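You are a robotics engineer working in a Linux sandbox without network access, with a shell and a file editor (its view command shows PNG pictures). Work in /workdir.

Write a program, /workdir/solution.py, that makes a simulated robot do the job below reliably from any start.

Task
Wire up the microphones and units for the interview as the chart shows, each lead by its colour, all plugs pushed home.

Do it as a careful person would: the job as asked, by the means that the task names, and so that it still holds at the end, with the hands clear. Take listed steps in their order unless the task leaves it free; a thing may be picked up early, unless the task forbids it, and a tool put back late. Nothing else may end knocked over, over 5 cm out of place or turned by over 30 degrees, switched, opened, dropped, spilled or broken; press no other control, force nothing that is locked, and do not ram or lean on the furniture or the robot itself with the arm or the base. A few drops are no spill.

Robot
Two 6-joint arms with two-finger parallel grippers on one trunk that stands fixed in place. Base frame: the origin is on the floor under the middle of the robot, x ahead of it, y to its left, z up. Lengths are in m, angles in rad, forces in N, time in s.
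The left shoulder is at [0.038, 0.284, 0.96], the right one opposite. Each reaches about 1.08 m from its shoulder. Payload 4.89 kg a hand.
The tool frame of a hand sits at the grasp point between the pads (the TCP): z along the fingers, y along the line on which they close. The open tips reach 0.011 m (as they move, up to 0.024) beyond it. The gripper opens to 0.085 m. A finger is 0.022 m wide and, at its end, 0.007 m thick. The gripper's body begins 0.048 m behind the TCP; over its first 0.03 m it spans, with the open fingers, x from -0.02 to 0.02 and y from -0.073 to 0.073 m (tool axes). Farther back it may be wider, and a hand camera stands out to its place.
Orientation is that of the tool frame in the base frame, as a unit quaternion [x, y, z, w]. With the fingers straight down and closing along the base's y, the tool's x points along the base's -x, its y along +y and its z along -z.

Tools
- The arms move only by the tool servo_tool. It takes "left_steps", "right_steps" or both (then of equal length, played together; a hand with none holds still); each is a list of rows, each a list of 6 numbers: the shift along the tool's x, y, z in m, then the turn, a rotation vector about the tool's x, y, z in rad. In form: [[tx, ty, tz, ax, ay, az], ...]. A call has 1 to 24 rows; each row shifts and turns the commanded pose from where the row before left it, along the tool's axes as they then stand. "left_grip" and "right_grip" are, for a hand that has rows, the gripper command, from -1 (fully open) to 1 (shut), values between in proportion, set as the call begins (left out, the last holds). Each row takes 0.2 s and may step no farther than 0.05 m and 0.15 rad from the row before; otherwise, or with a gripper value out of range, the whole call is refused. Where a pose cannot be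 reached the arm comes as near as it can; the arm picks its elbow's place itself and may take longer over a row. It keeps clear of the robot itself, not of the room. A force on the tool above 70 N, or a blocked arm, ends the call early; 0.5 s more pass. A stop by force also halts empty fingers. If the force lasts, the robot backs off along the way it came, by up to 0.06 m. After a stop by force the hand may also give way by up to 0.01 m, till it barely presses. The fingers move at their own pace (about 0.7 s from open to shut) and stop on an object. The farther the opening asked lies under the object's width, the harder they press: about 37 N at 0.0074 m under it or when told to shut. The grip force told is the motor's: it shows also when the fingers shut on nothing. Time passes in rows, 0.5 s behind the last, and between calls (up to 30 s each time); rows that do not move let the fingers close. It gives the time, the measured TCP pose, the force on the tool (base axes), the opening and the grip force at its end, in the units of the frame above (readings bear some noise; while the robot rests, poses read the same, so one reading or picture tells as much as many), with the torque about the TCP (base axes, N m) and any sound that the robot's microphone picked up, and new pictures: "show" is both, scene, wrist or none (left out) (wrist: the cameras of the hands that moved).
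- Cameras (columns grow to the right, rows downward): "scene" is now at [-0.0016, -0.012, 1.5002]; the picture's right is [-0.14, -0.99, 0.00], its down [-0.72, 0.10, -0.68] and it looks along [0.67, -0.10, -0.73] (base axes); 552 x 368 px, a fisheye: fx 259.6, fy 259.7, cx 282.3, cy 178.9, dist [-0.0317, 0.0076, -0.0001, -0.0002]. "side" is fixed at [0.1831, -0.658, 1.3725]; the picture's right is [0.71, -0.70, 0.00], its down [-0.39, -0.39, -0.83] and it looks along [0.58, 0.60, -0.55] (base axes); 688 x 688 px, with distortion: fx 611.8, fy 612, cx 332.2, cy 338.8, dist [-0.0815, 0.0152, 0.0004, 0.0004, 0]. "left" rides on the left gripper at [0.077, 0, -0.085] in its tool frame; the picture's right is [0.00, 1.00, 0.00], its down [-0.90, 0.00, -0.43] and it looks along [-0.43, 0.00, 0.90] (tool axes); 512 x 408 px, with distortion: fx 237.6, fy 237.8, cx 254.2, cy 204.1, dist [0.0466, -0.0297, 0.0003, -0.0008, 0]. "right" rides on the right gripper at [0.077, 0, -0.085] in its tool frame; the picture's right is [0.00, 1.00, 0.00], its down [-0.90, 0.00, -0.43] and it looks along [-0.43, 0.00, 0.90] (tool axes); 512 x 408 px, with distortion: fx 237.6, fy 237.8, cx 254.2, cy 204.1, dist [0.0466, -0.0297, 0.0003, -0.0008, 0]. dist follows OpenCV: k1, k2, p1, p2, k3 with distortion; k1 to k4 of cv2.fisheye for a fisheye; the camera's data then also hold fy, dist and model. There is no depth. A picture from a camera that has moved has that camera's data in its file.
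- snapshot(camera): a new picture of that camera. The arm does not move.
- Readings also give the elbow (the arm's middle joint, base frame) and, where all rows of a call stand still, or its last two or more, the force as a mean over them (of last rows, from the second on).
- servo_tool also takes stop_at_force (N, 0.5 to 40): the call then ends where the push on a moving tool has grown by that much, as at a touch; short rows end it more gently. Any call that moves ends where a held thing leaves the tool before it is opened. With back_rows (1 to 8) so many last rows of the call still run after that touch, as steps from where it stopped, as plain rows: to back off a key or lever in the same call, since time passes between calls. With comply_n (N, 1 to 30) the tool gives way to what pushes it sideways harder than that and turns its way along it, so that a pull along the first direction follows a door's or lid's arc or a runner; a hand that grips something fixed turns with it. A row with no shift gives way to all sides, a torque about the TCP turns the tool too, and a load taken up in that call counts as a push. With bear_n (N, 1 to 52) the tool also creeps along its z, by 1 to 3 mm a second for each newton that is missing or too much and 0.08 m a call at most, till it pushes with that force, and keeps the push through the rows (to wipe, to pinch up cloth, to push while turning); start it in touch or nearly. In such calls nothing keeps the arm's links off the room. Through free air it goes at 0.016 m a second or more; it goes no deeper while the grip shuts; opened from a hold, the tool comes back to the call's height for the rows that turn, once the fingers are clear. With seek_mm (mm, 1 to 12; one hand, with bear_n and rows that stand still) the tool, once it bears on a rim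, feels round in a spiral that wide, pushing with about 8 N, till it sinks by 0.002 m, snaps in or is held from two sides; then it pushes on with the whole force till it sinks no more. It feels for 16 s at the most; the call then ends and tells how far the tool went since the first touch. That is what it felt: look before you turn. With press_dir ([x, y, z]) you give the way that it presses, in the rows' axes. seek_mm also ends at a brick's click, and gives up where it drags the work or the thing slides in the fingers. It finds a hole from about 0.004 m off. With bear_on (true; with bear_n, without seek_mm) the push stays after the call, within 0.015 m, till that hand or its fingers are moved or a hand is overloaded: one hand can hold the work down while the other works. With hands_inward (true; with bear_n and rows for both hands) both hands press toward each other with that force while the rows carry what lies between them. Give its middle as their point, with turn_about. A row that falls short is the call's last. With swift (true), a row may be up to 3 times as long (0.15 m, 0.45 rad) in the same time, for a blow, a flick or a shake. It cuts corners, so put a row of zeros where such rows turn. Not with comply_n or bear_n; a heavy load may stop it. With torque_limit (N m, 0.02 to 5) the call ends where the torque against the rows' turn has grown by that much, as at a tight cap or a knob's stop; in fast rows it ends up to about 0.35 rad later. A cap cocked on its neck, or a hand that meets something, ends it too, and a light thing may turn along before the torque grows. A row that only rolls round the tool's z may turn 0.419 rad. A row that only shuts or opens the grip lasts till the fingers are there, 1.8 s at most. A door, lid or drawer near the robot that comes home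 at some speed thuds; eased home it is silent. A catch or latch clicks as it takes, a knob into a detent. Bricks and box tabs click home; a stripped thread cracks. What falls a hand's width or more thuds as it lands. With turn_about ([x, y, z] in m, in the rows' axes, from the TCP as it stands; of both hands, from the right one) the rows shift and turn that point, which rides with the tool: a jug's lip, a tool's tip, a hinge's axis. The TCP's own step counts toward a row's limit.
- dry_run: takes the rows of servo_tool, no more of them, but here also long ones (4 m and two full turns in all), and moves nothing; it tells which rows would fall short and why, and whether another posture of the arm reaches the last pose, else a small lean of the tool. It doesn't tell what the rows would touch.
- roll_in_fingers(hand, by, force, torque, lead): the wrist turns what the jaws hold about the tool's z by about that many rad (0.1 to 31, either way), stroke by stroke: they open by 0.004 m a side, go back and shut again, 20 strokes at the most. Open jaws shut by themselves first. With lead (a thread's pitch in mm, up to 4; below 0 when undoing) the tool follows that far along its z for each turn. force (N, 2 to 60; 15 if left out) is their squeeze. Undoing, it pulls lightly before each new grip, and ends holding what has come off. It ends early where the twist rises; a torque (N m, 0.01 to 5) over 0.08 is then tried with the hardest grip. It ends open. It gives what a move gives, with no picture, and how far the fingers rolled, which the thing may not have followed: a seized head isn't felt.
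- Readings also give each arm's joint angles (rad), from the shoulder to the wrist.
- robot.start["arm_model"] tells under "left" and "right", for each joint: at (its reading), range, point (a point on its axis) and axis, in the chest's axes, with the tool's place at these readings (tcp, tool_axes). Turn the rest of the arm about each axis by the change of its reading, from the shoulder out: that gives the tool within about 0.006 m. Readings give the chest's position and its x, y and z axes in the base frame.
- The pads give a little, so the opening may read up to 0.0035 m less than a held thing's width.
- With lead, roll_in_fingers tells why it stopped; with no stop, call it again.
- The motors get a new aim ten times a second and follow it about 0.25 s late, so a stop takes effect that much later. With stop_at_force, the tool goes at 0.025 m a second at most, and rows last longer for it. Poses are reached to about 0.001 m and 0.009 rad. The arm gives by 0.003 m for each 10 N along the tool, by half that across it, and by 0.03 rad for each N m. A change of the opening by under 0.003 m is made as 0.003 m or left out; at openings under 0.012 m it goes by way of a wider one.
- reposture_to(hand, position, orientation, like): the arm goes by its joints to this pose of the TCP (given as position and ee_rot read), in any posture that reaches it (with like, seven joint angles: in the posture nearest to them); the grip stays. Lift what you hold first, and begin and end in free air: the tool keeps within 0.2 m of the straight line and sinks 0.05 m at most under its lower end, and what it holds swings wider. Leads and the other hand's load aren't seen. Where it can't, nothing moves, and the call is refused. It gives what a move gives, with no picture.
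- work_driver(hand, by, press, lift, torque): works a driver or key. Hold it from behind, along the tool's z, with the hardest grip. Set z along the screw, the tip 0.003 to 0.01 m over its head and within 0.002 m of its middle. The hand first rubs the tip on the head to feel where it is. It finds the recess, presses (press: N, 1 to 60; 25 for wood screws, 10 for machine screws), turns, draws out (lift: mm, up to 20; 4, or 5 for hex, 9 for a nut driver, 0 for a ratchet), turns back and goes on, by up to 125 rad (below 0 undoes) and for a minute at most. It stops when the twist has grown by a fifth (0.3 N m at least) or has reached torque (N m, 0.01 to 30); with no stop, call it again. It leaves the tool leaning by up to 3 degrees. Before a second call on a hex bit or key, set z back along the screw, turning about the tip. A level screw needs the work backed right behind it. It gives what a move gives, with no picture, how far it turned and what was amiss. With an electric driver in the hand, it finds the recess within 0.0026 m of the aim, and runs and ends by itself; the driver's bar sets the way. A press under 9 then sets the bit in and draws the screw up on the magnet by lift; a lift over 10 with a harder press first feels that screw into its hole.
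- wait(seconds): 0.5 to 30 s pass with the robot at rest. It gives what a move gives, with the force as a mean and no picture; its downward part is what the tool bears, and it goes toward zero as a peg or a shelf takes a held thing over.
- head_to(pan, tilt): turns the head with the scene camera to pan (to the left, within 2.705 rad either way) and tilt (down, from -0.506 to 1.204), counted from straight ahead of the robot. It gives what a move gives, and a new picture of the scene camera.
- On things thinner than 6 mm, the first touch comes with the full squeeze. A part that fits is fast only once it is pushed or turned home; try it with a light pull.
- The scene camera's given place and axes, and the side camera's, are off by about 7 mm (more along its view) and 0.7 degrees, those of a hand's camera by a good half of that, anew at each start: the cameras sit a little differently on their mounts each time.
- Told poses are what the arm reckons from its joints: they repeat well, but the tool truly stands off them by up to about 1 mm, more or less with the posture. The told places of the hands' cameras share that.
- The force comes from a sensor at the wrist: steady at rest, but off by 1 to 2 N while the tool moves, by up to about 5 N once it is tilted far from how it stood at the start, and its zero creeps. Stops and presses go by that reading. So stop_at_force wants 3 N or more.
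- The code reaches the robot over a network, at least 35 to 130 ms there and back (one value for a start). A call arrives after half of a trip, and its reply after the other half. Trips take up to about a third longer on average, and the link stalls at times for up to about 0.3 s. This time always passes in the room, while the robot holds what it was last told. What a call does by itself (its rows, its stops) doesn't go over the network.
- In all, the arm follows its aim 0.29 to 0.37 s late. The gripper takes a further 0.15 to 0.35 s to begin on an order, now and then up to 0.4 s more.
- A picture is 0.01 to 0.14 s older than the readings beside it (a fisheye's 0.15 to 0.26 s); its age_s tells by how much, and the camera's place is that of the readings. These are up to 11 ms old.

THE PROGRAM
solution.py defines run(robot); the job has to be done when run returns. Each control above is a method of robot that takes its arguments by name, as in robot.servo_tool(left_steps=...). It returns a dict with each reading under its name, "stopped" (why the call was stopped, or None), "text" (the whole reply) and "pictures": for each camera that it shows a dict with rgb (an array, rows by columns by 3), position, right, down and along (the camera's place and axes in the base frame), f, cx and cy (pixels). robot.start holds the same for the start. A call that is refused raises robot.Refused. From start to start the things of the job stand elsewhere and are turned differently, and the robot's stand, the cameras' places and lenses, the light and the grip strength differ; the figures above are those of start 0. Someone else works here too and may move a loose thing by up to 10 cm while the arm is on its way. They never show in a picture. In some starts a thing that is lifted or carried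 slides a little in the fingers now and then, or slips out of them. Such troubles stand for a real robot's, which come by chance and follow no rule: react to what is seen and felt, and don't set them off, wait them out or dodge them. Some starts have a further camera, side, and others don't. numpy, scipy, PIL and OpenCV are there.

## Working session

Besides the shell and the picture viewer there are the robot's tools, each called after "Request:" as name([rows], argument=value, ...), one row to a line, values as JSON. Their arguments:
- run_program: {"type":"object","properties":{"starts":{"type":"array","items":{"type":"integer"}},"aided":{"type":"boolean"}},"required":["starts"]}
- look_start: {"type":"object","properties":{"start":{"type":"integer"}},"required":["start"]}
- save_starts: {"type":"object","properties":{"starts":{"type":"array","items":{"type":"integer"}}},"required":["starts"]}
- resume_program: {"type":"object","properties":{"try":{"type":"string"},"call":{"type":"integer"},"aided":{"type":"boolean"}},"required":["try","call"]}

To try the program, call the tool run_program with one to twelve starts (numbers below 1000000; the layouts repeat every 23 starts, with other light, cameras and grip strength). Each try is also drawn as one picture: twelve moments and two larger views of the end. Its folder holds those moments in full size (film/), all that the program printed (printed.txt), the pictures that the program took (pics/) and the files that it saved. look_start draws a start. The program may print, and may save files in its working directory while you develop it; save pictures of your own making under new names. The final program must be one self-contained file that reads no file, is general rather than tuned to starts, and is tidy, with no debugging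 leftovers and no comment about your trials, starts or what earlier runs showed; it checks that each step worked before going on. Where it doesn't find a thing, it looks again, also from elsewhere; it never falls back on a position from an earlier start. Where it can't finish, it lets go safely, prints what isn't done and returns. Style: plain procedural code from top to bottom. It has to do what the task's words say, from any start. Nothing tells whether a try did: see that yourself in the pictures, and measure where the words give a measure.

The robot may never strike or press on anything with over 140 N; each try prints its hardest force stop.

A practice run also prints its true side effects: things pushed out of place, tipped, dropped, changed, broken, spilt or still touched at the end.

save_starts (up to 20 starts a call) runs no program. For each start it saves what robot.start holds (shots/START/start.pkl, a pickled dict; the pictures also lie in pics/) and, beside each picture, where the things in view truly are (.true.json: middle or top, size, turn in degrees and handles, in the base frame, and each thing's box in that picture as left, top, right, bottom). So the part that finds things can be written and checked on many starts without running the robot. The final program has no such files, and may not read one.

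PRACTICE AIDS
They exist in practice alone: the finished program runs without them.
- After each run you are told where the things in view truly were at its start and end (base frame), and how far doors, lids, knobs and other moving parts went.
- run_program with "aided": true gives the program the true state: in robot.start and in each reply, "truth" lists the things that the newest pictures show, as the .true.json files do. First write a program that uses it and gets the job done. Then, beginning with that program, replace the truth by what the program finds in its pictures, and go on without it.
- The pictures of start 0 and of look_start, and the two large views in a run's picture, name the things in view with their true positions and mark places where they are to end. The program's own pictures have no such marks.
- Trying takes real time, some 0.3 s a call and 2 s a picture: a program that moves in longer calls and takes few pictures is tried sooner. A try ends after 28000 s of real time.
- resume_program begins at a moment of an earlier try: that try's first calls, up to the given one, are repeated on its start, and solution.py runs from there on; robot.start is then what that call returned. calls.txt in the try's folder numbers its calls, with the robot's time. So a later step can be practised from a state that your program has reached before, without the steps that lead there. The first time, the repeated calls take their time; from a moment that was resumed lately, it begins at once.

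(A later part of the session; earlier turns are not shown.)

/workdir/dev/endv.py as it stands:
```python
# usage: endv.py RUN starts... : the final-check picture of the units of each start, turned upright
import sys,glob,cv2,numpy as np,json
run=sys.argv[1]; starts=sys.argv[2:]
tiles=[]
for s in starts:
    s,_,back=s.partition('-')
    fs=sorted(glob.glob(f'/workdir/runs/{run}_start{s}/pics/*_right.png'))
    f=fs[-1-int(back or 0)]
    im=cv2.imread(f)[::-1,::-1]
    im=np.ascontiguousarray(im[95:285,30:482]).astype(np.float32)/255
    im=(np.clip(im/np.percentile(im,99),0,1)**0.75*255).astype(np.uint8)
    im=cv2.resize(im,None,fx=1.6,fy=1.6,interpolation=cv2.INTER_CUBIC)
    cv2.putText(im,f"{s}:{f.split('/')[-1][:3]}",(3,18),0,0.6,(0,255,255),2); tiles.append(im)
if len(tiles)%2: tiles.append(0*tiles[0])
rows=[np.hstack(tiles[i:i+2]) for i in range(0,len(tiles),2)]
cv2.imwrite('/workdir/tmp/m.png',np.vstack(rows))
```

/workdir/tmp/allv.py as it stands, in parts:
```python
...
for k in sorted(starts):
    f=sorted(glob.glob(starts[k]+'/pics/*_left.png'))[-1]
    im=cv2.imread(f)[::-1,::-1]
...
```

View /workdir/tmp/m.png

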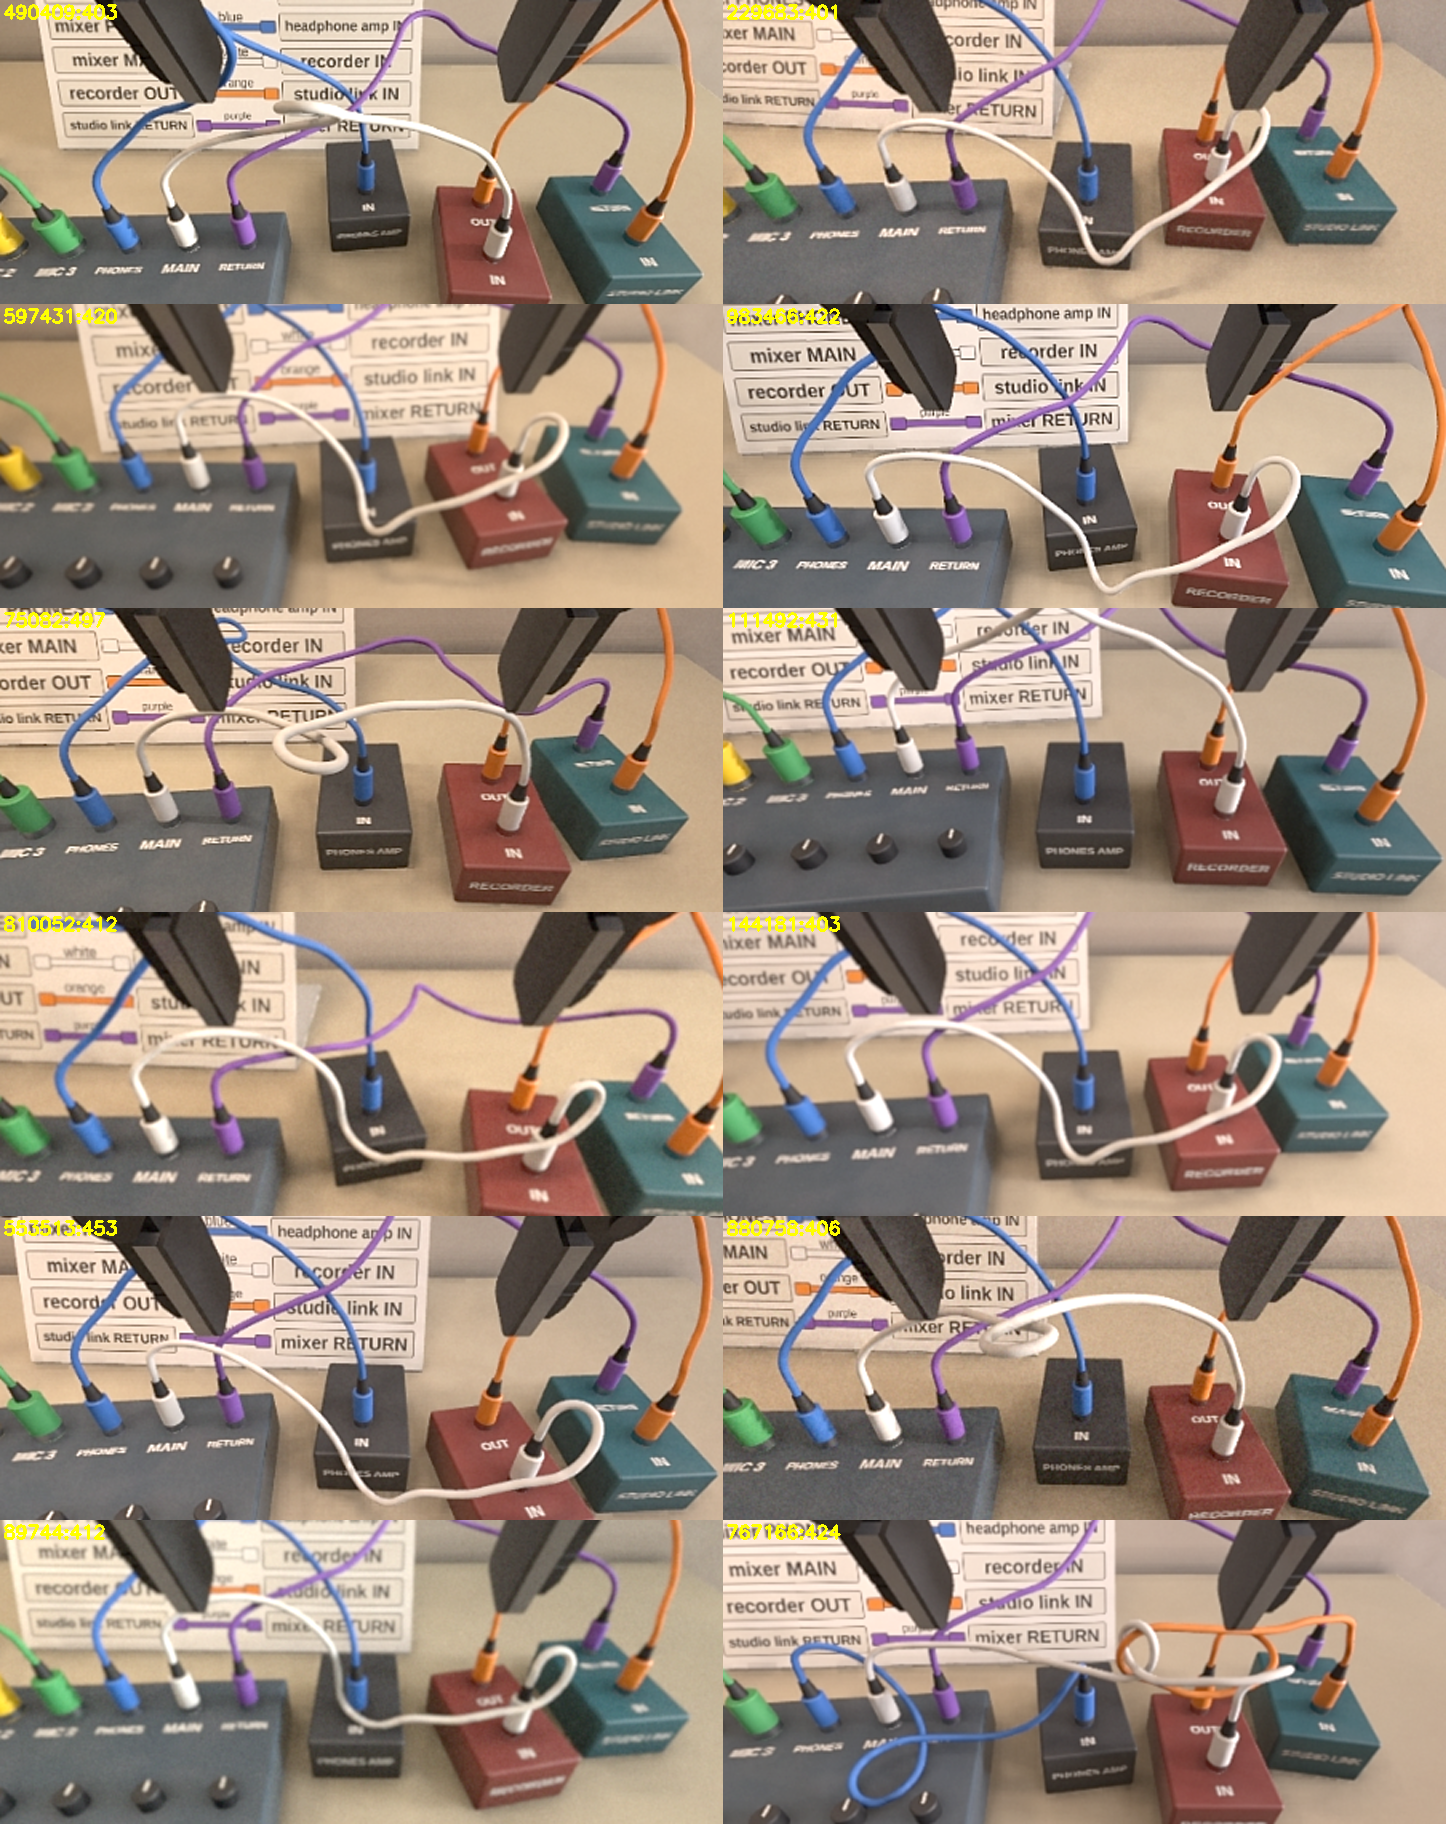

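```bash
cd /workdir && cat > dev/seq.py <<'EOF'
# usage: seq.py RUN_START first last cols scale : all hand pictures of a run between two numbers, upright
import sys,glob,cv2,numpy as np
r=sys.argv[1].replace('_','_start'); a,b,cols=map(int,sys.argv[2:5]); sc=float(sys.argv[5])
tiles=[]
for f in sorted(glob.glob(f'/workdir/runs/{r}/pics/*.png')):
    n=int(f.split('/')[-1][:3])
    if a<=n<=b and ('left' in f or 'right' in f):
        im=np.ascontiguousarray(cv2.imread(f)[::-1,::-1]).astype(np.float32)/255
        im=(np.clip(im/np.percentile(im,99),0,1)**0.75*255).astype(np.uint8)
        im=cv2.resize(im[20:340,56:456],None,fx=sc,fy=sc,interpolation=cv2.INTER_AREA)
        cv2.putText(im,str(n),(3,14),0,0.5,(0,255,255),1); tiles.append(im)
while len(tiles)%cols: tiles.append(0*tiles[0])
cv2.imwrite('/workdir/tmp/m.png',np.vstack([np.hstack(tiles[i:i+cols]) for i in range(0,len(tiles),cols)]))
print(len(tiles))
EOF
for s in 75082 490409 553513; do ls runs/017_start$s/pics/*.png | sed 's/.*\///; s/_left.png/L/; s/_right.png/R/' | tr '\n' ' '; echo; echo; done; python3 dev/seq.py 017_75082 20 215 8 0.5
```

```text
000L 000R 000_scene.png 000_side.png 001L 002R 005R 006R 008R 009R 010R 012R 014R 017L 018L 020L 021L 022L 024L 026L 027L 028L 030L 031L 043L 044L 079L 081L 082L 083L 084L 086L 098L 099L 107L 108L 110L 111L 112L 126L 127L 129L 130L 142L 143L 155L 156L 157L 158L 160L 175L 177L 178L 179L 190L 191L 200L 201L 202L 203L 204L 214L 215L 225L 226L 227L 228L 229L 244L 245L 246L 247L 258L 259L 267L 268L 270L 271L 272L 284L 285L 295L 297R 298R 299R 301R 310R 311R 323R 324R 325R 326R 327R 337R 338R 347R 348R 349R 351R 352R 361R 362R 373R 374R 375R 376R 377R 387R 388R 397R 398R 399R 400R 401R 411R 412R 422R 423R 424R 425R 426R 436R 437R 446R 447R 448R 449R 451R 460R 461R 470R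 471R 472R 473R 475R 484R 485R 496R 497R 499L 

000L 000R 000_scene.png 000_side.png 001L 002R 005R 006R 008R 009R 010R 012R 014R 017L 018L 020L 021L 022L 024L 026L 027L 028L 030L 032L 044L 045L 055L 056L 058L 059L 061L 073L 074L 082L 083L 085L 086L 087L 098L 099L 110L 111L 112L 113L 115L 125L 127L 137L 138L 139L 140L 141L 152L 153L 162L 163L 164L 165L 166L 177L 179L 192L 194R 195R 196R 197R 207R 208R 219R 220R 221R 223R 224R 234R 235R 246R 247R 248R 249R 250R 261R 262R 274R 275R 276R 277R 278R 288R 289R 298R 299R 301R 302R 303R 313R 314R 325R 326R 327R 328R 329R 339R 340R 351R 352R 353R 354R 355R 365R 366R 376R 377R 378R 379R 380R 390R 391R 402R 403R 405L 407L 

000L 000R 000_scene.png 000_side.png 001L 002R 005R 006R 008R 009R 011R 012R 014R 017L 018L 020L 021L 022L 024L 026L 027L 029L 030L 032L 044L 045L 054L 055L 056L 058L 059L 073L 074L 086L 087L 088L 089L 091L 103L 104L 114L 115L 116L 117L 119L 130L 131L 143L 144L 145L 146L 147L 148L 150L 161L 162L 172L 173L 174L 175L 177L 188L 189L 198L 200R 201R 202R 203R 213R 214R 224R 225R 226R 227R 229R 238R 240R 250R 251R 252R 253R 255R 264R 265R 277R 278R 279R 280R 282R 291R 292R 302R 311R 312R 313R 315R 316R 317R 318R 319R 320R 330R 331R 340R 341R 342R 343R 344R 358R 359R 360R 361R 375R 376R 377R 378R 388R 389R 398R 399R 401R 402R 403R 412R 413R 425R 426R 427R 428R 429R 439R 440R 452R 453R 455L 

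48
```

View /workdir/tmp/m.png

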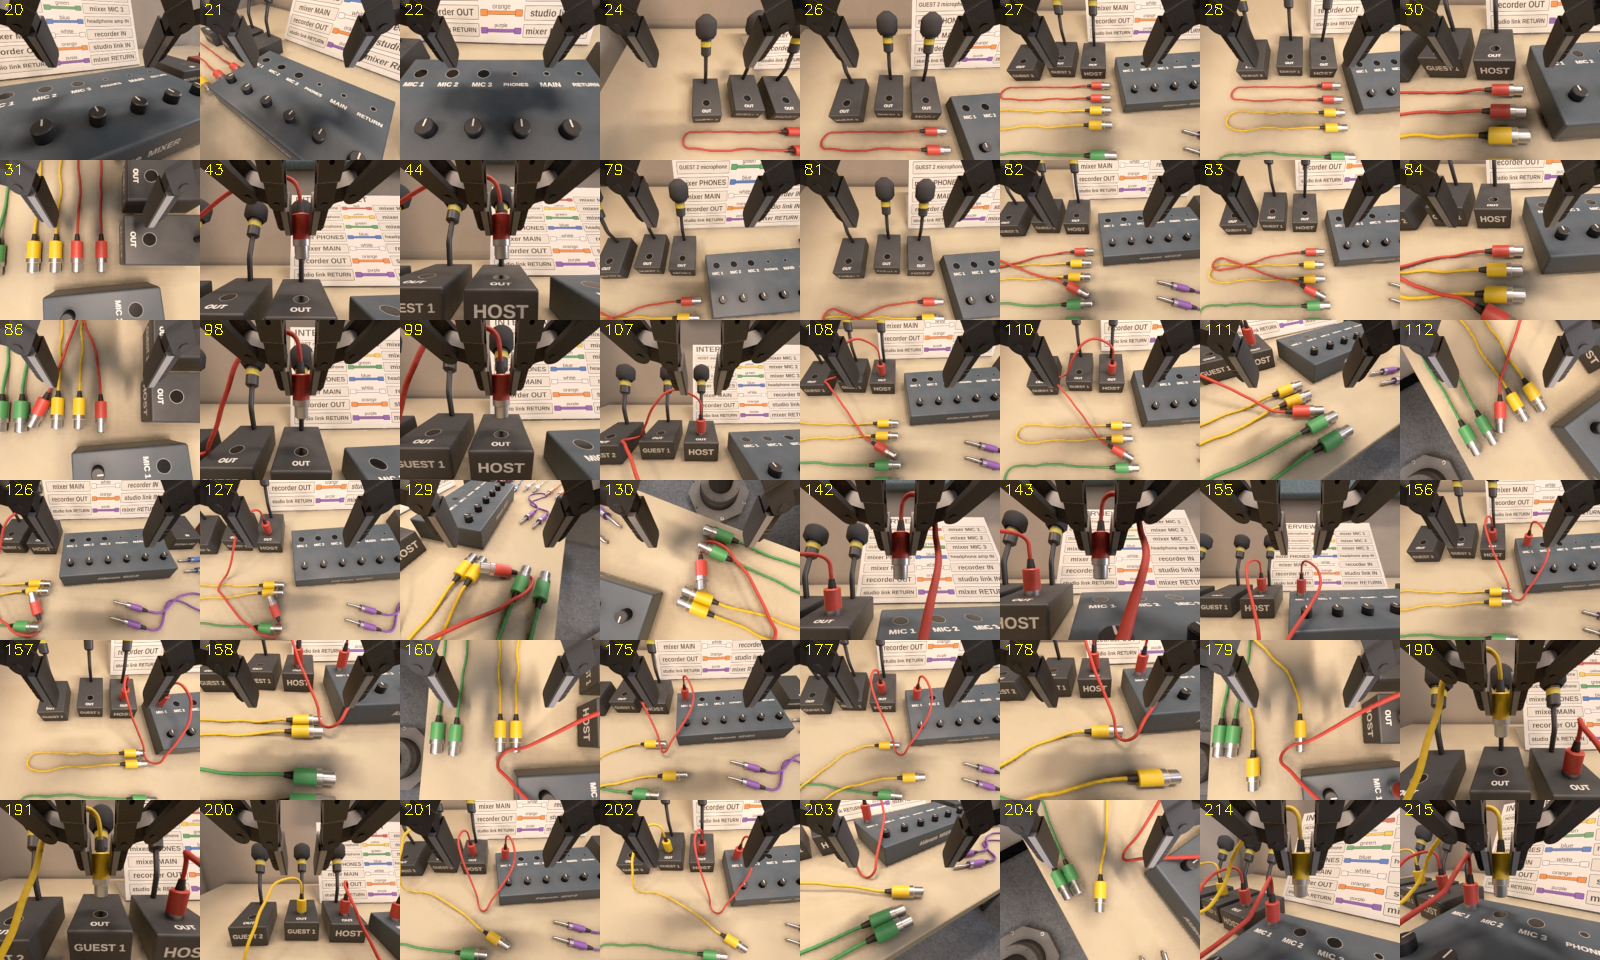

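Request:
run_program(starts=[325910,58813,131840,655944,632623,107606,365069,139026,832915,642203,91401,854612])

```text
start 325910: the program ran to its end; ended at 685 s after 359 calls; force stops 0; side effects: none; picture: runs/018_start325910/film.png
truly, at the start (base frame, m): red patch lead middle [0.812, 0.305, 0.744]; red microphone plug middle [0.789, 0.163, 0.75], turned 179.0 degrees; red microphone plug middle [0.827, 0.162, 0.75], turned -1.0 degrees; yellow patch lead middle [0.735, 0.288, 0.744]; yellow microphone plug middle [0.718, 0.146, 0.75], turned 0.0 degrees; yellow microphone plug middle [0.752, 0.146, 0.75], turned -180.0 degrees; green patch lead middle [0.663, 0.281, 0.744]; green microphone plug middle [0.644, 0.139, 0.75], turned -1.0 degrees; green microphone plug middle [0.675, 0.138, 0.75], turned 179.0 degrees; blue patch lead middle [0.799, -0.383, 0.743]; blue jack plug middle [0.788, -0.246, 0.747], turned -3.0 degrees; blue jack plug middle [0.823, -0.248, 0.747], turned 176.0 degrees; white patch lead middle [0.739, -0.401, 0.743]; white jack plug middle [0.717, -0.265, 0.747], turned -179.0 degrees; white jack plug middle [0.752, -0.263, 0.747], turned 2.0 degrees; orange patch lead middle [0.635, -0.374, 0.743]
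truly, at the end (base frame, m): red patch lead middle [0.922, 0.112, 0.928]; red microphone plug middle [0.87, 0.072, 0.8], turned 122.0 degrees; red microphone plug middle [0.893, 0.16, 0.8], turned -156.0 degrees; yellow patch lead middle [0.83, 0.162, 0.853]; yellow microphone plug middle [0.871, 0.028, 0.8], turned 125.0 degrees; yellow microphone plug middle [0.878, 0.252, 0.8], turned -176.0 degrees; green patch lead middle [0.847, 0.183, 0.848]; green microphone plug middle [0.871, -0.016, 0.8], turned 153.0 degrees; green microphone plug middle [0.872, 0.358, 0.8], turned 176.0 degrees; blue patch lead middle [0.916, -0.146, 0.897]; blue jack plug middle [0.871, -0.06, 0.791], turned 54.0 degrees; blue jack plug middle [0.884, -0.235, 0.791], turned 4.0 degrees; white patch lead middle [0.864, -0.222, 0.886]; white jack plug middle [0.872, -0.104, 0.791], turned 96.0 degrees; white jack plug middle [0.895, -0.333, 0.791], turned 1.0 degrees; orange patch lead middle [0.962, -0.423, 0.886]

start 58813: the program ran to its end; ended at 716 s after 375 calls; force stops 0; side effects: none; picture: runs/018_start58813/film.png
truly, at the start (base frame, m): red patch lead middle [0.805, 0.289, 0.744]; red microphone plug middle [0.786, 0.146, 0.75], turned 180.0 degrees; red microphone plug middle [0.824, 0.146, 0.75], turned 0.0 degrees; yellow patch lead middle [0.735, 0.288, 0.744]; yellow microphone plug middle [0.718, 0.146, 0.75], turned 0.0 degrees; yellow microphone plug middle [0.752, 0.146, 0.75], turned -180.0 degrees; green patch lead middle [0.696, 0.339, 0.745]; green microphone plug middle [0.638, 0.206, 0.75], turned 163.0 degrees; green microphone plug middle [0.672, 0.197, 0.75], turned 168.0 degrees; blue patch lead middle [0.811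, -0.377, 0.743]; blue jack plug middle [0.787, -0.241, 0.747], turned 3.0 degrees; blue jack plug middle [0.822, -0.24, 0.747], turned -178.0 degrees; white patch lead middle [0.735, -0.379, 0.743]; white jack plug middle [0.718, -0.242, 0.747], turned 179.0 degrees; white jack plug middle [0.752, -0.242, 0.747], turned 0.0 degrees; orange patch lead middle [0.664, -0.428, 0.743]
truly, at the end (base frame, m): red patch lead middle [0.966, 0.107, 0.899]; red microphone plug middle [0.892, 0.062, 0.8], turned 131.0 degrees; red microphone plug middle [0.89, 0.144, 0.8], turned -162.0 degrees; yellow patch lead middle [0.883, 0.162, 0.833]; yellow microphone plug middle [0.891, 0.018, 0.8], turned 99.0 degrees; yellow microphone plug middle [0.943, 0.244, 0.8], turned -179.0 degrees; green patch lead middle [0.901, 0.176, 0.858]; green microphone plug middle [0.889, -0.025, 0.8], turned 145.0 degrees; green microphone plug middle [0.949, 0.355, 0.8], turned 174.0 degrees; blue patch lead middle [0.908, -0.158, 0.908]; blue jack plug middle [0.887, -0.07, 0.791], turned 75.0 degrees; blue jack plug middle [0.899, -0.242, 0.791], turned 0.0 degrees; white patch lead middle [0.862, -0.23, 0.886]; white jack plug middle [0.886, -0.114, 0.791], turned 134.0 degrees; white jack plug middle [0.88, -0.342, 0.791], turned -8.0 degrees; orange patch lead middle [0.952, -0.429, 0.895]

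start 131840: the program ran to its end; ended at 705 s after 370 calls; force stops 0; side effects: none; picture: runs/018_start131840/film.png
truly, at the start (base frame, m): red patch lead middle [0.805, 0.289, 0.744]; red microphone plug middle [0.786, 0.146, 0.75], turned 180.0 degrees; red microphone plug middle [0.824, 0.146, 0.75], turned 0.0 degrees; yellow patch lead middle [0.735, 0.288, 0.744]; yellow microphone plug middle [0.718, 0.146, 0.75], turned 0.0 degrees; yellow microphone plug middle [0.752, 0.146, 0.75], turned -180.0 degrees; green patch lead middle [0.668, 0.351, 0.744]; green microphone plug middle [0.645, 0.209, 0.75], turned -3.0 degrees; green microphone plug middle [0.676, 0.207, 0.75], turned 177.0 degrees; blue patch lead middle [0.81, -0.379, 0.743]; blue jack plug middle [0.799, -0.243, 0.747], turned 1.0 degrees; blue jack plug middle [0.834, -0.242, 0.747], turned -180.0 degrees; white patch lead middle [0.708, -0.4, 0.744]; white jack plug middle [0.719, -0.264, 0.747], turned 170.0 degrees; white jack plug middle [0.754, -0.267, 0.747], turned 167.0 degrees; orange patch lead middle [0.667, -0.397, 0.744]
truly, at the end (base frame, m): red patch lead middle [0.955, 0.11, 0.905]; red microphone plug middle [0.877, 0.072, 0.8], turned 130.0 degrees; red microphone plug middle [0.893, 0.16, 0.8], turned -154.0 degrees; yellow patch lead middle [0.874, 0.176, 0.827]; yellow microphone plug middle [0.881, 0.028, 0.8], turned 109.0 degrees; yellow microphone plug middle [0.925, 0.267, 0.8], turned 175.0 degrees; green patch lead middle [0.876, 0.183, 0.856]; green microphone plug middle [0.885, -0.015, 0.8], turned 133.0 degrees; green microphone plug middle [0.909, 0.361, 0.8], turned 178.0 degrees; blue patch lead middle [0.92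, -0.154, 0.902]; blue jack plug middle [0.889, -0.06, 0.791], turned 79.0 degrees; blue jack plug middle [0.912, -0.25, 0.792], turned 7.0 degrees; white patch lead middle [0.867, -0.255, 0.848]; white jack plug middle [0.893, -0.104, 0.791], turned -174.0 degrees; white jack plug middle [0.871, -0.346, 0.791], turned 100.0 degrees; orange patch lead middle [0.869, -0.357, 0.85]

start 655944: the program ran to its end; ended at 780 s after 394 calls; force stops 0; side effects: none; picture: runs/018_start655944/film.png
truly, at the start (base frame, m): red patch lead middle [0.821, 0.296, 0.744]; red microphone plug middle [0.796, 0.153, 0.75], turned 178.0 degrees; red microphone plug middle [0.835, 0.152, 0.75], turned -2.0 degrees; yellow patch lead middle [0.731, 0.288, 0.744]; yellow microphone plug middle [0.719, 0.145, 0.75], turned 2.0 degrees; yellow microphone plug middle [0.753, 0.146, 0.75], turned -178.0 degrees; green patch lead middle [0.65, 0.315, 0.744]; green microphone plug middle [0.641, 0.172, 0.75], turned 3.0 degrees; green microphone plug middle [0.672, 0.173, 0.75], turned -177.0 degrees; blue patch lead middle [0.804, -0.404, 0.743]; blue jack plug middle [0.795, -0.266, 0.747], turned -3.0 degrees; blue jack plug middle [0.83, -0.268, 0.747], turned 176.0 degrees; white patch lead middle [0.728, -0.376, 0.744]; white jack plug middle [0.719, -0.238, 0.747], turned 176.0 degrees; white jack plug middle [0.754, -0.24, 0.747], turned 175.0 degrees; orange patch lead middle [0.684, -0.415, 0.745]
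truly, at the end (base frame, m): red patch lead middle [0.93, 0.113, 0.926]; red microphone plug middle [0.876, 0.071, 0.8], turned 126.0 degrees; red microphone plug middle [0.902, 0.166, 0.8], turned -152.0 degrees; yellow patch lead middle [0.851, 0.173, 0.828]; yellow microphone plug middle [0.878, 0.027, 0.8], turned 132.0 degrees; yellow microphone plug middle [0.898, 0.262, 0.8], turned -177.0 degrees; green patch lead middle [0.86, 0.183, 0.853]; green microphone plug middle [0.881, -0.017, 0.8], turned 133.0 degrees; green microphone plug middle [0.879, 0.365, 0.8], turned 178.0 degrees; blue patch lead middle [0.917, -0.155, 0.9]; blue jack plug middle [0.884, -0.061, 0.792], turned 62.0 degrees; blue jack plug middle [0.891, -0.246, 0.791], turned -4.0 degrees; white patch lead middle [0.879, -0.273, 0.859]; white jack plug middle [0.886, -0.105, 0.791], turned -13.0 degrees; white jack plug middle [0.907, -0.346, 0.791], turned -112.0 degrees; orange patch lead middle [0.897, -0.367, 0.856]

start 632623: the program ran to its end; ended at 757 s after 386 calls; force stops 0; side effects: none; picture: runs/018_start632623/film.png
truly, at the start (base frame, m): red patch lead middle [0.805, 0.289, 0.744]; red microphone plug middle [0.786, 0.146, 0.75], turned 180.0 degrees; red microphone plug middle [0.824, 0.146, 0.75], turned 0.0 degrees; yellow patch lead middle [0.735, 0.288, 0.744]; yellow microphone plug middle [0.718, 0.146, 0.75], turned 0.0 degrees; yellow microphone plug middle [0.752, 0.146, 0.75], turned -180.0 degrees; green patch lead middle [0.638, 0.298, 0.744]; green microphone plug middle [0.634, 0.155, 0.75], turned 5.0 degrees; green microphone plug middle [0.665, 0.157, 0.75], turned -175.0 degrees; blue patch lead middle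 [0.8, -0.382, 0.743]; blue jack plug middle [0.793, -0.244, 0.747], turned -4.0 degrees; blue jack plug middle [0.828, -0.247, 0.747], turned 175.0 degrees; white patch lead middle [0.738, -0.362, 0.743]; white jack plug middle [0.716, -0.226, 0.747], turned -179.0 degrees; white jack plug middle [0.751, -0.225, 0.747], turned 2.0 degrees; orange patch lead middle [0.643, -0.374, 0.743]
truly, at the end (base frame, m): red patch lead middle [0.96, 0.12, 0.905]; red microphone plug middle [0.898, 0.065, 0.8], turned 126.0 degrees; red microphone plug middle [0.885, 0.148, 0.8], turned -157.0 degrees; yellow patch lead middle [0.878, 0.172, 0.832]; yellow microphone plug middle [0.901, 0.022, 0.8], turned 146.0 degrees; yellow microphone plug middle [0.94, 0.26, 0.8], turned -172.0 degrees; green patch lead middle [0.88, 0.177, 0.853]; green microphone plug middle [0.904, -0.022, 0.801], turned 155.0 degrees; green microphone plug middle [0.893, 0.36, 0.8], turned 174.0 degrees; blue patch lead middle [0.896, -0.196, 0.856]; blue jack plug middle [0.893, -0.245, 0.791], turned -14.0 degrees; blue jack plug middle [0.907, -0.066, 0.791], turned -169.0 degrees; white patch lead middle [0.887, -0.24, 0.832]; white jack plug middle [0.91, -0.11, 0.791], turned 114.0 degrees; white jack plug middle [0.871, -0.336, 0.791], turned 3.0 degrees; orange patch lead middle [0.945, -0.411, 0.911]

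start 107606: the program ran to its end; ended at 720 s after 378 calls; force stops 0; side effects: none; picture: runs/018_start107606/film.png
truly, at the start (base frame, m): red patch lead middle [0.805, 0.339, 0.744]; red microphone plug middle [0.786, 0.196, 0.75], turned 180.0 degrees; red microphone plug middle [0.824, 0.196, 0.75], turned 0.0 degrees; yellow patch lead middle [0.735, 0.338, 0.744]; yellow microphone plug middle [0.718, 0.196, 0.75], turned 0.0 degrees; yellow microphone plug middle [0.752, 0.196, 0.75], turned -180.0 degrees; green patch lead middle [0.652, 0.365, 0.744]; green microphone plug middle [0.645, 0.222, 0.75], turned 3.0 degrees; green microphone plug middle [0.676, 0.223, 0.75], turned -177.0 degrees; blue patch lead middle [0.781, -0.347, 0.744]; blue jack plug middle [0.793, -0.215, 0.747], turned 168.0 degrees; blue jack plug middle [0.826, -0.212, 0.747], turned 169.0 degrees; white patch lead middle [0.739, -0.338, 0.744]; white jack plug middle [0.719, -0.2, 0.747], turned 175.0 degrees; white jack plug middle [0.753, -0.203, 0.747], turned 0.0 degrees; orange patch lead middle [0.668, -0.329, 0.743]
truly, at the end (base frame, m): red patch lead middle [0.95, 0.155, 0.906]; red microphone plug middle [0.87, 0.119, 0.8], turned 102.0 degrees; red microphone plug middle [0.895, 0.212, 0.8], turned -162.0 degrees; yellow patch lead middle [0.87, 0.215, 0.834]; yellow microphone plug middle [0.876, 0.075, 0.8], turned 107.0 degrees; yellow microphone plug middle [0.88, 0.319, 0.8], turned 169.0 degrees; green patch lead middle [0.892, 0.23, 0.865]; green microphone plug middle [0.882, 0.032, 0.8], turned 129.0 degrees; green microphone plug middle [0.942, 0.413, 0.8], turned 179.0 degrees; blue patch lead middle [0.88,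 -0.144, 0.815]; blue jack plug middle [0.888, -0.012, 0.791], turned 70.0 degrees; blue jack plug middle [0.893, -0.195, 0.791], turned -10.0 degrees; white patch lead middle [0.909, -0.187, 0.838]; white jack plug middle [0.898, -0.287, 0.791], turned 35.0 degrees; white jack plug middle [0.894, -0.055, 0.791], turned -121.0 degrees; orange patch lead middle [0.983, -0.366, 0.899]

start 365069: the program ran to its end; ended at 714 s after 374 calls; force stops 0; side effects: none; picture: runs/018_start365069/film.png
truly, at the start (base frame, m): red patch lead middle [0.811, 0.248, 0.744]; red microphone plug middle [0.799, 0.107, 0.75], turned 177.0 degrees; red microphone plug middle [0.837, 0.105, 0.75], turned -3.0 degrees; yellow patch lead middle [0.735, 0.238, 0.744]; yellow microphone plug middle [0.718, 0.096, 0.75], turned 0.0 degrees; yellow microphone plug middle [0.752, 0.096, 0.75], turned -180.0 degrees; green patch lead middle [0.655, 0.23, 0.744]; green microphone plug middle [0.647, 0.086, 0.75], turned 3.0 degrees; green microphone plug middle [0.678, 0.088, 0.75], turned -177.0 degrees; blue patch lead middle [0.824, -0.43, 0.743]; blue jack plug middle [0.799, -0.294, 0.747], turned 3.0 degrees; blue jack plug middle [0.834, -0.292, 0.747], turned -178.0 degrees; white patch lead middle [0.747, -0.428, 0.743]; white jack plug middle [0.717, -0.293, 0.747], turned -175.0 degrees; white jack plug middle [0.752, -0.289, 0.747], turned 6.0 degrees; orange patch lead middle [0.671, -0.424, 0.743]
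truly, at the end (base frame, m): red patch lead middle [0.976, 0.063, 0.905]; red microphone plug middle [0.913, 0.013, 0.8], turned 120.0 degrees; red microphone plug middle [0.901, 0.095, 0.8], turned -166.0 degrees; yellow patch lead middle [0.882, 0.109, 0.854]; yellow microphone plug middle [0.913, -0.031, 0.8], turned 151.0 degrees; yellow microphone plug middle [0.947, 0.189, 0.801], turned -174.0 degrees; green patch lead middle [0.883, 0.127, 0.844]; green microphone plug middle [0.914, -0.075, 0.8], turned 138.0 degrees; green microphone plug middle [0.884, 0.306, 0.8], turned 168.0 degrees; blue patch lead middle [0.928, -0.213, 0.905]; blue jack plug middle [0.915, -0.119, 0.791], turned 57.0 degrees; blue jack plug middle [0.894, -0.296, 0.791], turned -3.0 degrees; white patch lead middle [0.907, -0.277, 0.894]; white jack plug middle [0.916, -0.163, 0.791], turned 76.0 degrees; white jack plug middle [0.908, -0.393, 0.791], turned 4.0 degrees; orange patch lead middle [0.979, -0.482, 0.884]

start 139026: the program ran to its end; ended at 715 s after 356 calls; force stops 0; side effects: none; picture: runs/018_start139026/film.png
truly, at the start (base frame, m): red patch lead middle [0.805, 0.239, 0.744]; red microphone plug middle [0.786, 0.096, 0.75], turned 180.0 degrees; red microphone plug middle [0.824, 0.096, 0.75], turned 0.0 degrees; yellow patch lead middle [0.735, 0.238, 0.744]; yellow microphone plug middle [0.718, 0.096, 0.75], turned 0.0 degrees; yellow microphone plug middle [0.752, 0.096, 0.75], turned -180.0 degrees; green patch lead middle [0.664, 0.23, 0.744]; green microphone plug middle [0.645, 0.088, 0.75], turned -2.0 degrees; green microphone plug middle [0.676, 0.087, 0.75], turned 178.0 degrees; blue patch lead middle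 [0.832, -0.427, 0.743]; blue jack plug middle [0.802, -0.297, 0.747], turned 15.0 degrees; blue jack plug middle [0.836, -0.288, 0.747], turned -166.0 degrees; white patch lead middle [0.758, -0.323, 0.743]; white jack plug middle [0.729, -0.187, 0.747], turned -176.0 degrees; white jack plug middle [0.764, -0.184, 0.747], turned 5.0 degrees; orange patch lead middle [0.704, -0.422, 0.743]
truly, at the end (base frame, m): red patch lead middle [0.973, 0.084, 0.909]; red microphone plug middle [0.925, 0.021, 0.8], turned 127.0 degrees; red microphone plug middle [0.895, 0.105, 0.8], turned -155.0 degrees; yellow patch lead middle [0.892, 0.111, 0.832]; yellow microphone plug middle [0.925, -0.023, 0.8], turned 121.0 degrees; yellow microphone plug middle [0.874, 0.205, 0.8], turned 173.0 degrees; green patch lead middle [0.917, 0.135, 0.861]; green microphone plug middle [0.925, -0.067, 0.8], turned 123.0 degrees; green microphone plug middle [0.944, 0.315, 0.8], turned 167.0 degrees; blue patch lead middle [0.968, -0.2, 0.887]; blue jack plug middle [0.925, -0.111, 0.791], turned 54.0 degrees; blue jack plug middle [0.908, -0.279, 0.791], turned 7.0 degrees; white patch lead middle [0.906, -0.292, 0.831]; white jack plug middle [0.926, -0.155, 0.791], turned 91.0 degrees; white jack plug middle [0.896, -0.391, 0.791], turned 4.0 degrees; orange patch lead middle [0.983, -0.463, 0.894]

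start 832915: the program ran to its end; ended at 736 s after 379 calls; force stops 0; side effects: none; picture: runs/018_start832915/film.png
truly, at the start (base frame, m): red patch lead middle [0.805, 0.289, 0.744]; red microphone plug middle [0.786, 0.146, 0.75], turned 180.0 degrees; red microphone plug middle [0.824, 0.146, 0.75], turned 0.0 degrees; yellow patch lead middle [0.735, 0.288, 0.744]; yellow microphone plug middle [0.718, 0.146, 0.75], turned 0.0 degrees; yellow microphone plug middle [0.752, 0.146, 0.75], turned -180.0 degrees; green patch lead middle [0.655, 0.295, 0.744]; green microphone plug middle [0.632, 0.153, 0.75], turned -3.0 degrees; green microphone plug middle [0.663, 0.152, 0.75], turned 177.0 degrees; blue patch lead middle [0.841, -0.393, 0.743]; blue jack plug middle [0.808, -0.273, 0.747], turned 30.0 degrees; blue jack plug middle [0.838, -0.256, 0.747], turned 29.0 degrees; white patch lead middle [0.742, -0.39, 0.743]; white jack plug middle [0.726, -0.252, 0.747], turned 82.0 degrees; white jack plug middle [0.761, -0.253, 0.747], turned 0.0 degrees; orange patch lead middle [0.615, -0.382, 0.742]
truly, at the end (base frame, m): red patch lead middle [0.959, 0.108, 0.913]; red microphone plug middle [0.897, 0.06, 0.8], turned 120.0 degrees; red microphone plug middle [0.897, 0.15, 0.8], turned -162.0 degrees; yellow patch lead middle [0.86, 0.16, 0.821]; yellow microphone plug middle [0.896, 0.017, 0.8], turned 101.0 degrees; yellow microphone plug middle [0.881, 0.255, 0.8], turned -170.0 degrees; green patch lead middle [0.881, 0.177, 0.856]; green microphone plug middle [0.895, -0.027, 0.8], turned 144.0 degrees; green microphone plug middle [0.894, 0.36, 0.8], turned 167.0 degrees; blue patch lead middle [0.911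, -0.194, 0.882]; blue jack plug middle [0.922, -0.257, 0.791], turned 5.0 degrees; blue jack plug middle [0.894, -0.072, 0.791], turned -169.0 degrees; white patch lead middle [0.87, -0.257, 0.828]; white jack plug middle [0.893, -0.116, 0.791], turned 79.0 degrees; white jack plug middle [0.893, -0.351, 0.791], turned -8.0 degrees; orange patch lead middle [0.949, -0.418, 0.913]

start 642203: the program ran to its end; ended at 921 s after 454 calls; force stops 0; side effects: none; picture: runs/018_start642203/film.png
truly, at the start (base frame, m): red patch lead middle [0.805, 0.239, 0.744]; red microphone plug middle [0.786, 0.096, 0.75], turned 180.0 degrees; red microphone plug middle [0.824, 0.096, 0.75], turned 0.0 degrees; yellow patch lead middle [0.735, 0.238, 0.744]; yellow microphone plug middle [0.718, 0.096, 0.75], turned 0.0 degrees; yellow microphone plug middle [0.752, 0.096, 0.75], turned -180.0 degrees; green patch lead middle [0.639, 0.236, 0.744]; green microphone plug middle [0.632, 0.092, 0.75], turned 4.0 degrees; green microphone plug middle [0.663, 0.094, 0.75], turned -176.0 degrees; blue patch lead middle [0.819, -0.426, 0.745]; blue jack plug middle [0.813, -0.287, 0.747], turned 8.0 degrees; blue jack plug middle [0.844, -0.299, 0.75], turned -113.0 degrees; white patch lead middle [0.764, -0.436, 0.743]; white jack plug middle [0.722, -0.305, 0.747], turned -169.0 degrees; white jack plug middle [0.756, -0.298, 0.747], turned 179.0 degrees; orange patch lead middle [0.642, -0.44, 0.743]
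truly, at the end (base frame, m): red patch lead middle [0.957, 0.055, 0.895]; red microphone plug middle [0.872, 0.019, 0.8], turned 122.0 degrees; red microphone plug middle [0.889, 0.1, 0.8], turned -158.0 degrees; yellow patch lead middle [0.891, 0.122, 0.843]; yellow microphone plug middle [0.877, -0.024, 0.8], turned 107.0 degrees; yellow microphone plug middle [0.976, 0.197, 0.8], turned 173.0 degrees; green patch lead middle [0.874, 0.133, 0.857]; green microphone plug middle [0.881, -0.068, 0.8], turned 139.0 degrees; green microphone plug middle [0.902, 0.317, 0.8], turned 169.0 degrees; blue patch lead middle [0.88, -0.2, 0.833]; blue jack plug middle [0.885, -0.112, 0.791], turned 5.0 degrees; blue jack plug middle [0.9, -0.288, 0.791], turned -169.0 degrees; white patch lead middle [0.852, -0.292, 0.847]; white jack plug middle [0.89, -0.156, 0.791], turned 104.0 degrees; white jack plug middle [0.879, -0.386, 0.791], turned 7.0 degrees; orange patch lead middle [0.965, -0.432, 0.852]

start 91401: the program ran to its end; ended at 723 s after 381 calls; force stops 0; side effects: none; picture: runs/018_start91401/film.png
truly, at the start (base frame, m): red patch lead middle [0.816, 0.262, 0.744]; red microphone plug middle [0.788, 0.12, 0.75], turned 176.0 degrees; red microphone plug middle [0.826, 0.118, 0.75], turned -4.0 degrees; yellow patch lead middle [0.735, 0.238, 0.744]; yellow microphone plug middle [0.718, 0.096, 0.75], turned 0.0 degrees; yellow microphone plug middle [0.752, 0.096, 0.75], turned -180.0 degrees; green patch lead middle [0.656, 0.237, 0.744]; green microphone plug middle [0.643, 0.094, 0.75], turned 1.0 degrees; green microphone plug middle [0.675, 0.094, 0.75], turned -179.0 degrees; blue patch lead middle [0.804,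 -0.421, 0.743]; blue jack plug middle [0.786, -0.285, 0.747], turned 1.0 degrees; blue jack plug middle [0.821, -0.284, 0.747], turned 179.0 degrees; white patch lead middle [0.776, -0.417, 0.745]; white jack plug middle [0.737, -0.284, 0.747], turned 25.0 degrees; white jack plug middle [0.76, -0.285, 0.75], turned -86.0 degrees; orange patch lead middle [0.694, -0.424, 0.743]
truly, at the end (base frame, m): red patch lead middle [0.969, 0.066, 0.9]; red microphone plug middle [0.896, 0.02, 0.8], turned 130.0 degrees; red microphone plug middle [0.893, 0.105, 0.8], turned -162.0 degrees; yellow patch lead middle [0.898, 0.119, 0.834]; yellow microphone plug middle [0.895, -0.024, 0.8], turned 113.0 degrees; yellow microphone plug middle [0.958, 0.207, 0.8], turned 172.0 degrees; green patch lead middle [0.915, 0.13, 0.858]; green microphone plug middle [0.895, -0.068, 0.8], turned 127.0 degrees; green microphone plug middle [0.972, 0.3, 0.8], turned 167.0 degrees; blue patch lead middle [0.925, -0.199, 0.906]; blue jack plug middle [0.895, -0.112, 0.791], turned 58.0 degrees; blue jack plug middle [0.927, -0.285, 0.791], turned -11.0 degrees; white patch lead middle [0.849, -0.284, 0.847]; white jack plug middle [0.895, -0.156, 0.791], turned 33.0 degrees; white jack plug middle [0.889, -0.385, 0.791], turned -171.0 degrees; orange patch lead middle [0.969, -0.452, 0.911]

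start 854612: the program ran to its end; ended at 765 s after 387 calls; force stops 0; side effects: none; picture: runs/018_start854612/film.png
truly, at the start (base frame, m): red patch lead middle [0.81, 0.356, 0.744]; red microphone plug middle [0.787, 0.213, 0.75], turned 179.0 degrees; red microphone plug middle [0.826, 0.212, 0.75], turned -1.0 degrees; yellow patch lead middle [0.735, 0.338, 0.744]; yellow microphone plug middle [0.718, 0.196, 0.75], turned 0.0 degrees; yellow microphone plug middle [0.752, 0.196, 0.75], turned -180.0 degrees; green patch lead middle [0.676, 0.388, 0.744]; green microphone plug middle [0.644, 0.248, 0.75], turned -7.0 degrees; green microphone plug middle [0.675, 0.245, 0.75], turned 173.0 degrees; blue patch lead middle [0.854, -0.318, 0.774]; blue jack plug middle [0.806, -0.207, 0.747], turned -177.0 degrees; blue jack plug middle [0.839, -0.204, 0.747], turned 5.0 degrees; white patch lead middle [0.725, -0.369, 0.744]; white jack plug middle [0.715, -0.231, 0.747], turned 179.0 degrees; white jack plug middle [0.752, -0.232, 0.747], turned 175.0 degrees; orange patch lead middle [0.682, -0.373, 0.744]
truly, at the end (base frame, m): red patch lead middle [0.977, 0.167, 0.867]; red microphone plug middle [0.89, 0.217, 0.8], turned 170.0 degrees; red microphone plug middle [0.895, 0.118, 0.8], turned -155.0 degrees; yellow patch lead middle [0.885, 0.209, 0.831]; yellow microphone plug middle [0.9, 0.074, 0.8], turned 113.0 degrees; yellow microphone plug middle [0.883, 0.306, 0.8], turned 169.0 degrees; green patch lead middle [0.887, 0.228, 0.854]; green microphone plug middle [0.904, 0.031, 0.8], turned 140.0 degrees; green microphone plug middle [0.91, 0.407, 0.8], turned 169.0 degrees; blue patch lead middle [0.927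, -0.096, 0.836]; blue jack plug middle [0.909, -0.014, 0.791], turned 122.0 degrees; blue jack plug middle [0.915, -0.204, 0.791], turned 6.0 degrees; white patch lead middle [0.884, -0.207, 0.855]; white jack plug middle [0.913, -0.058, 0.791], turned -147.0 degrees; white jack plug middle [0.874, -0.295, 0.792], turned 152.0 degrees; orange patch lead middle [0.904, -0.302, 0.854]
```

```bash
cd /workdir; for d in runs/018_start*; do echo -n "$(cat $d/printed.txt | head -3 | cut -c1-150)"; done; python3 dev/endv.py 018 325910 58813 131840 655944 632623 107606 365069 139026 832915 642203 91401 854612; cp tmp/m.png tmp/end018.png; python3 - <<'EOF'
import cv2,numpy as np
t=[]
for s,ns in (('75082',(43,44,98,99)),('490409',(44,45,73,74))):
    for n in ns:
        im=np.ascontiguousarray(cv2.imread(f'/workdir/runs/017_start{s}/pics/{n:03d}_left.png')[::-1,::-1]).astype(np.float32)/255
        im=(np.clip(im/np.percentile(im,99),0,1)**0.75*255).astype(np.uint8)
        im=cv2.resize(im[60:320,186:330],None,fx=2.2,fy=2.2,interpolation=cv2.INTER_CUBIC)
        cv2.putText(im,f'{s}:{n}',(3,14),0,0.5,(0,255,255),1); t.append(im)
cv2.imwrite('/workdir/tmp/m2.png',np.vstack([np.hstack(t[:4]),np.hstack(t[4:])]))
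EOF
```

```text
(no output)
```

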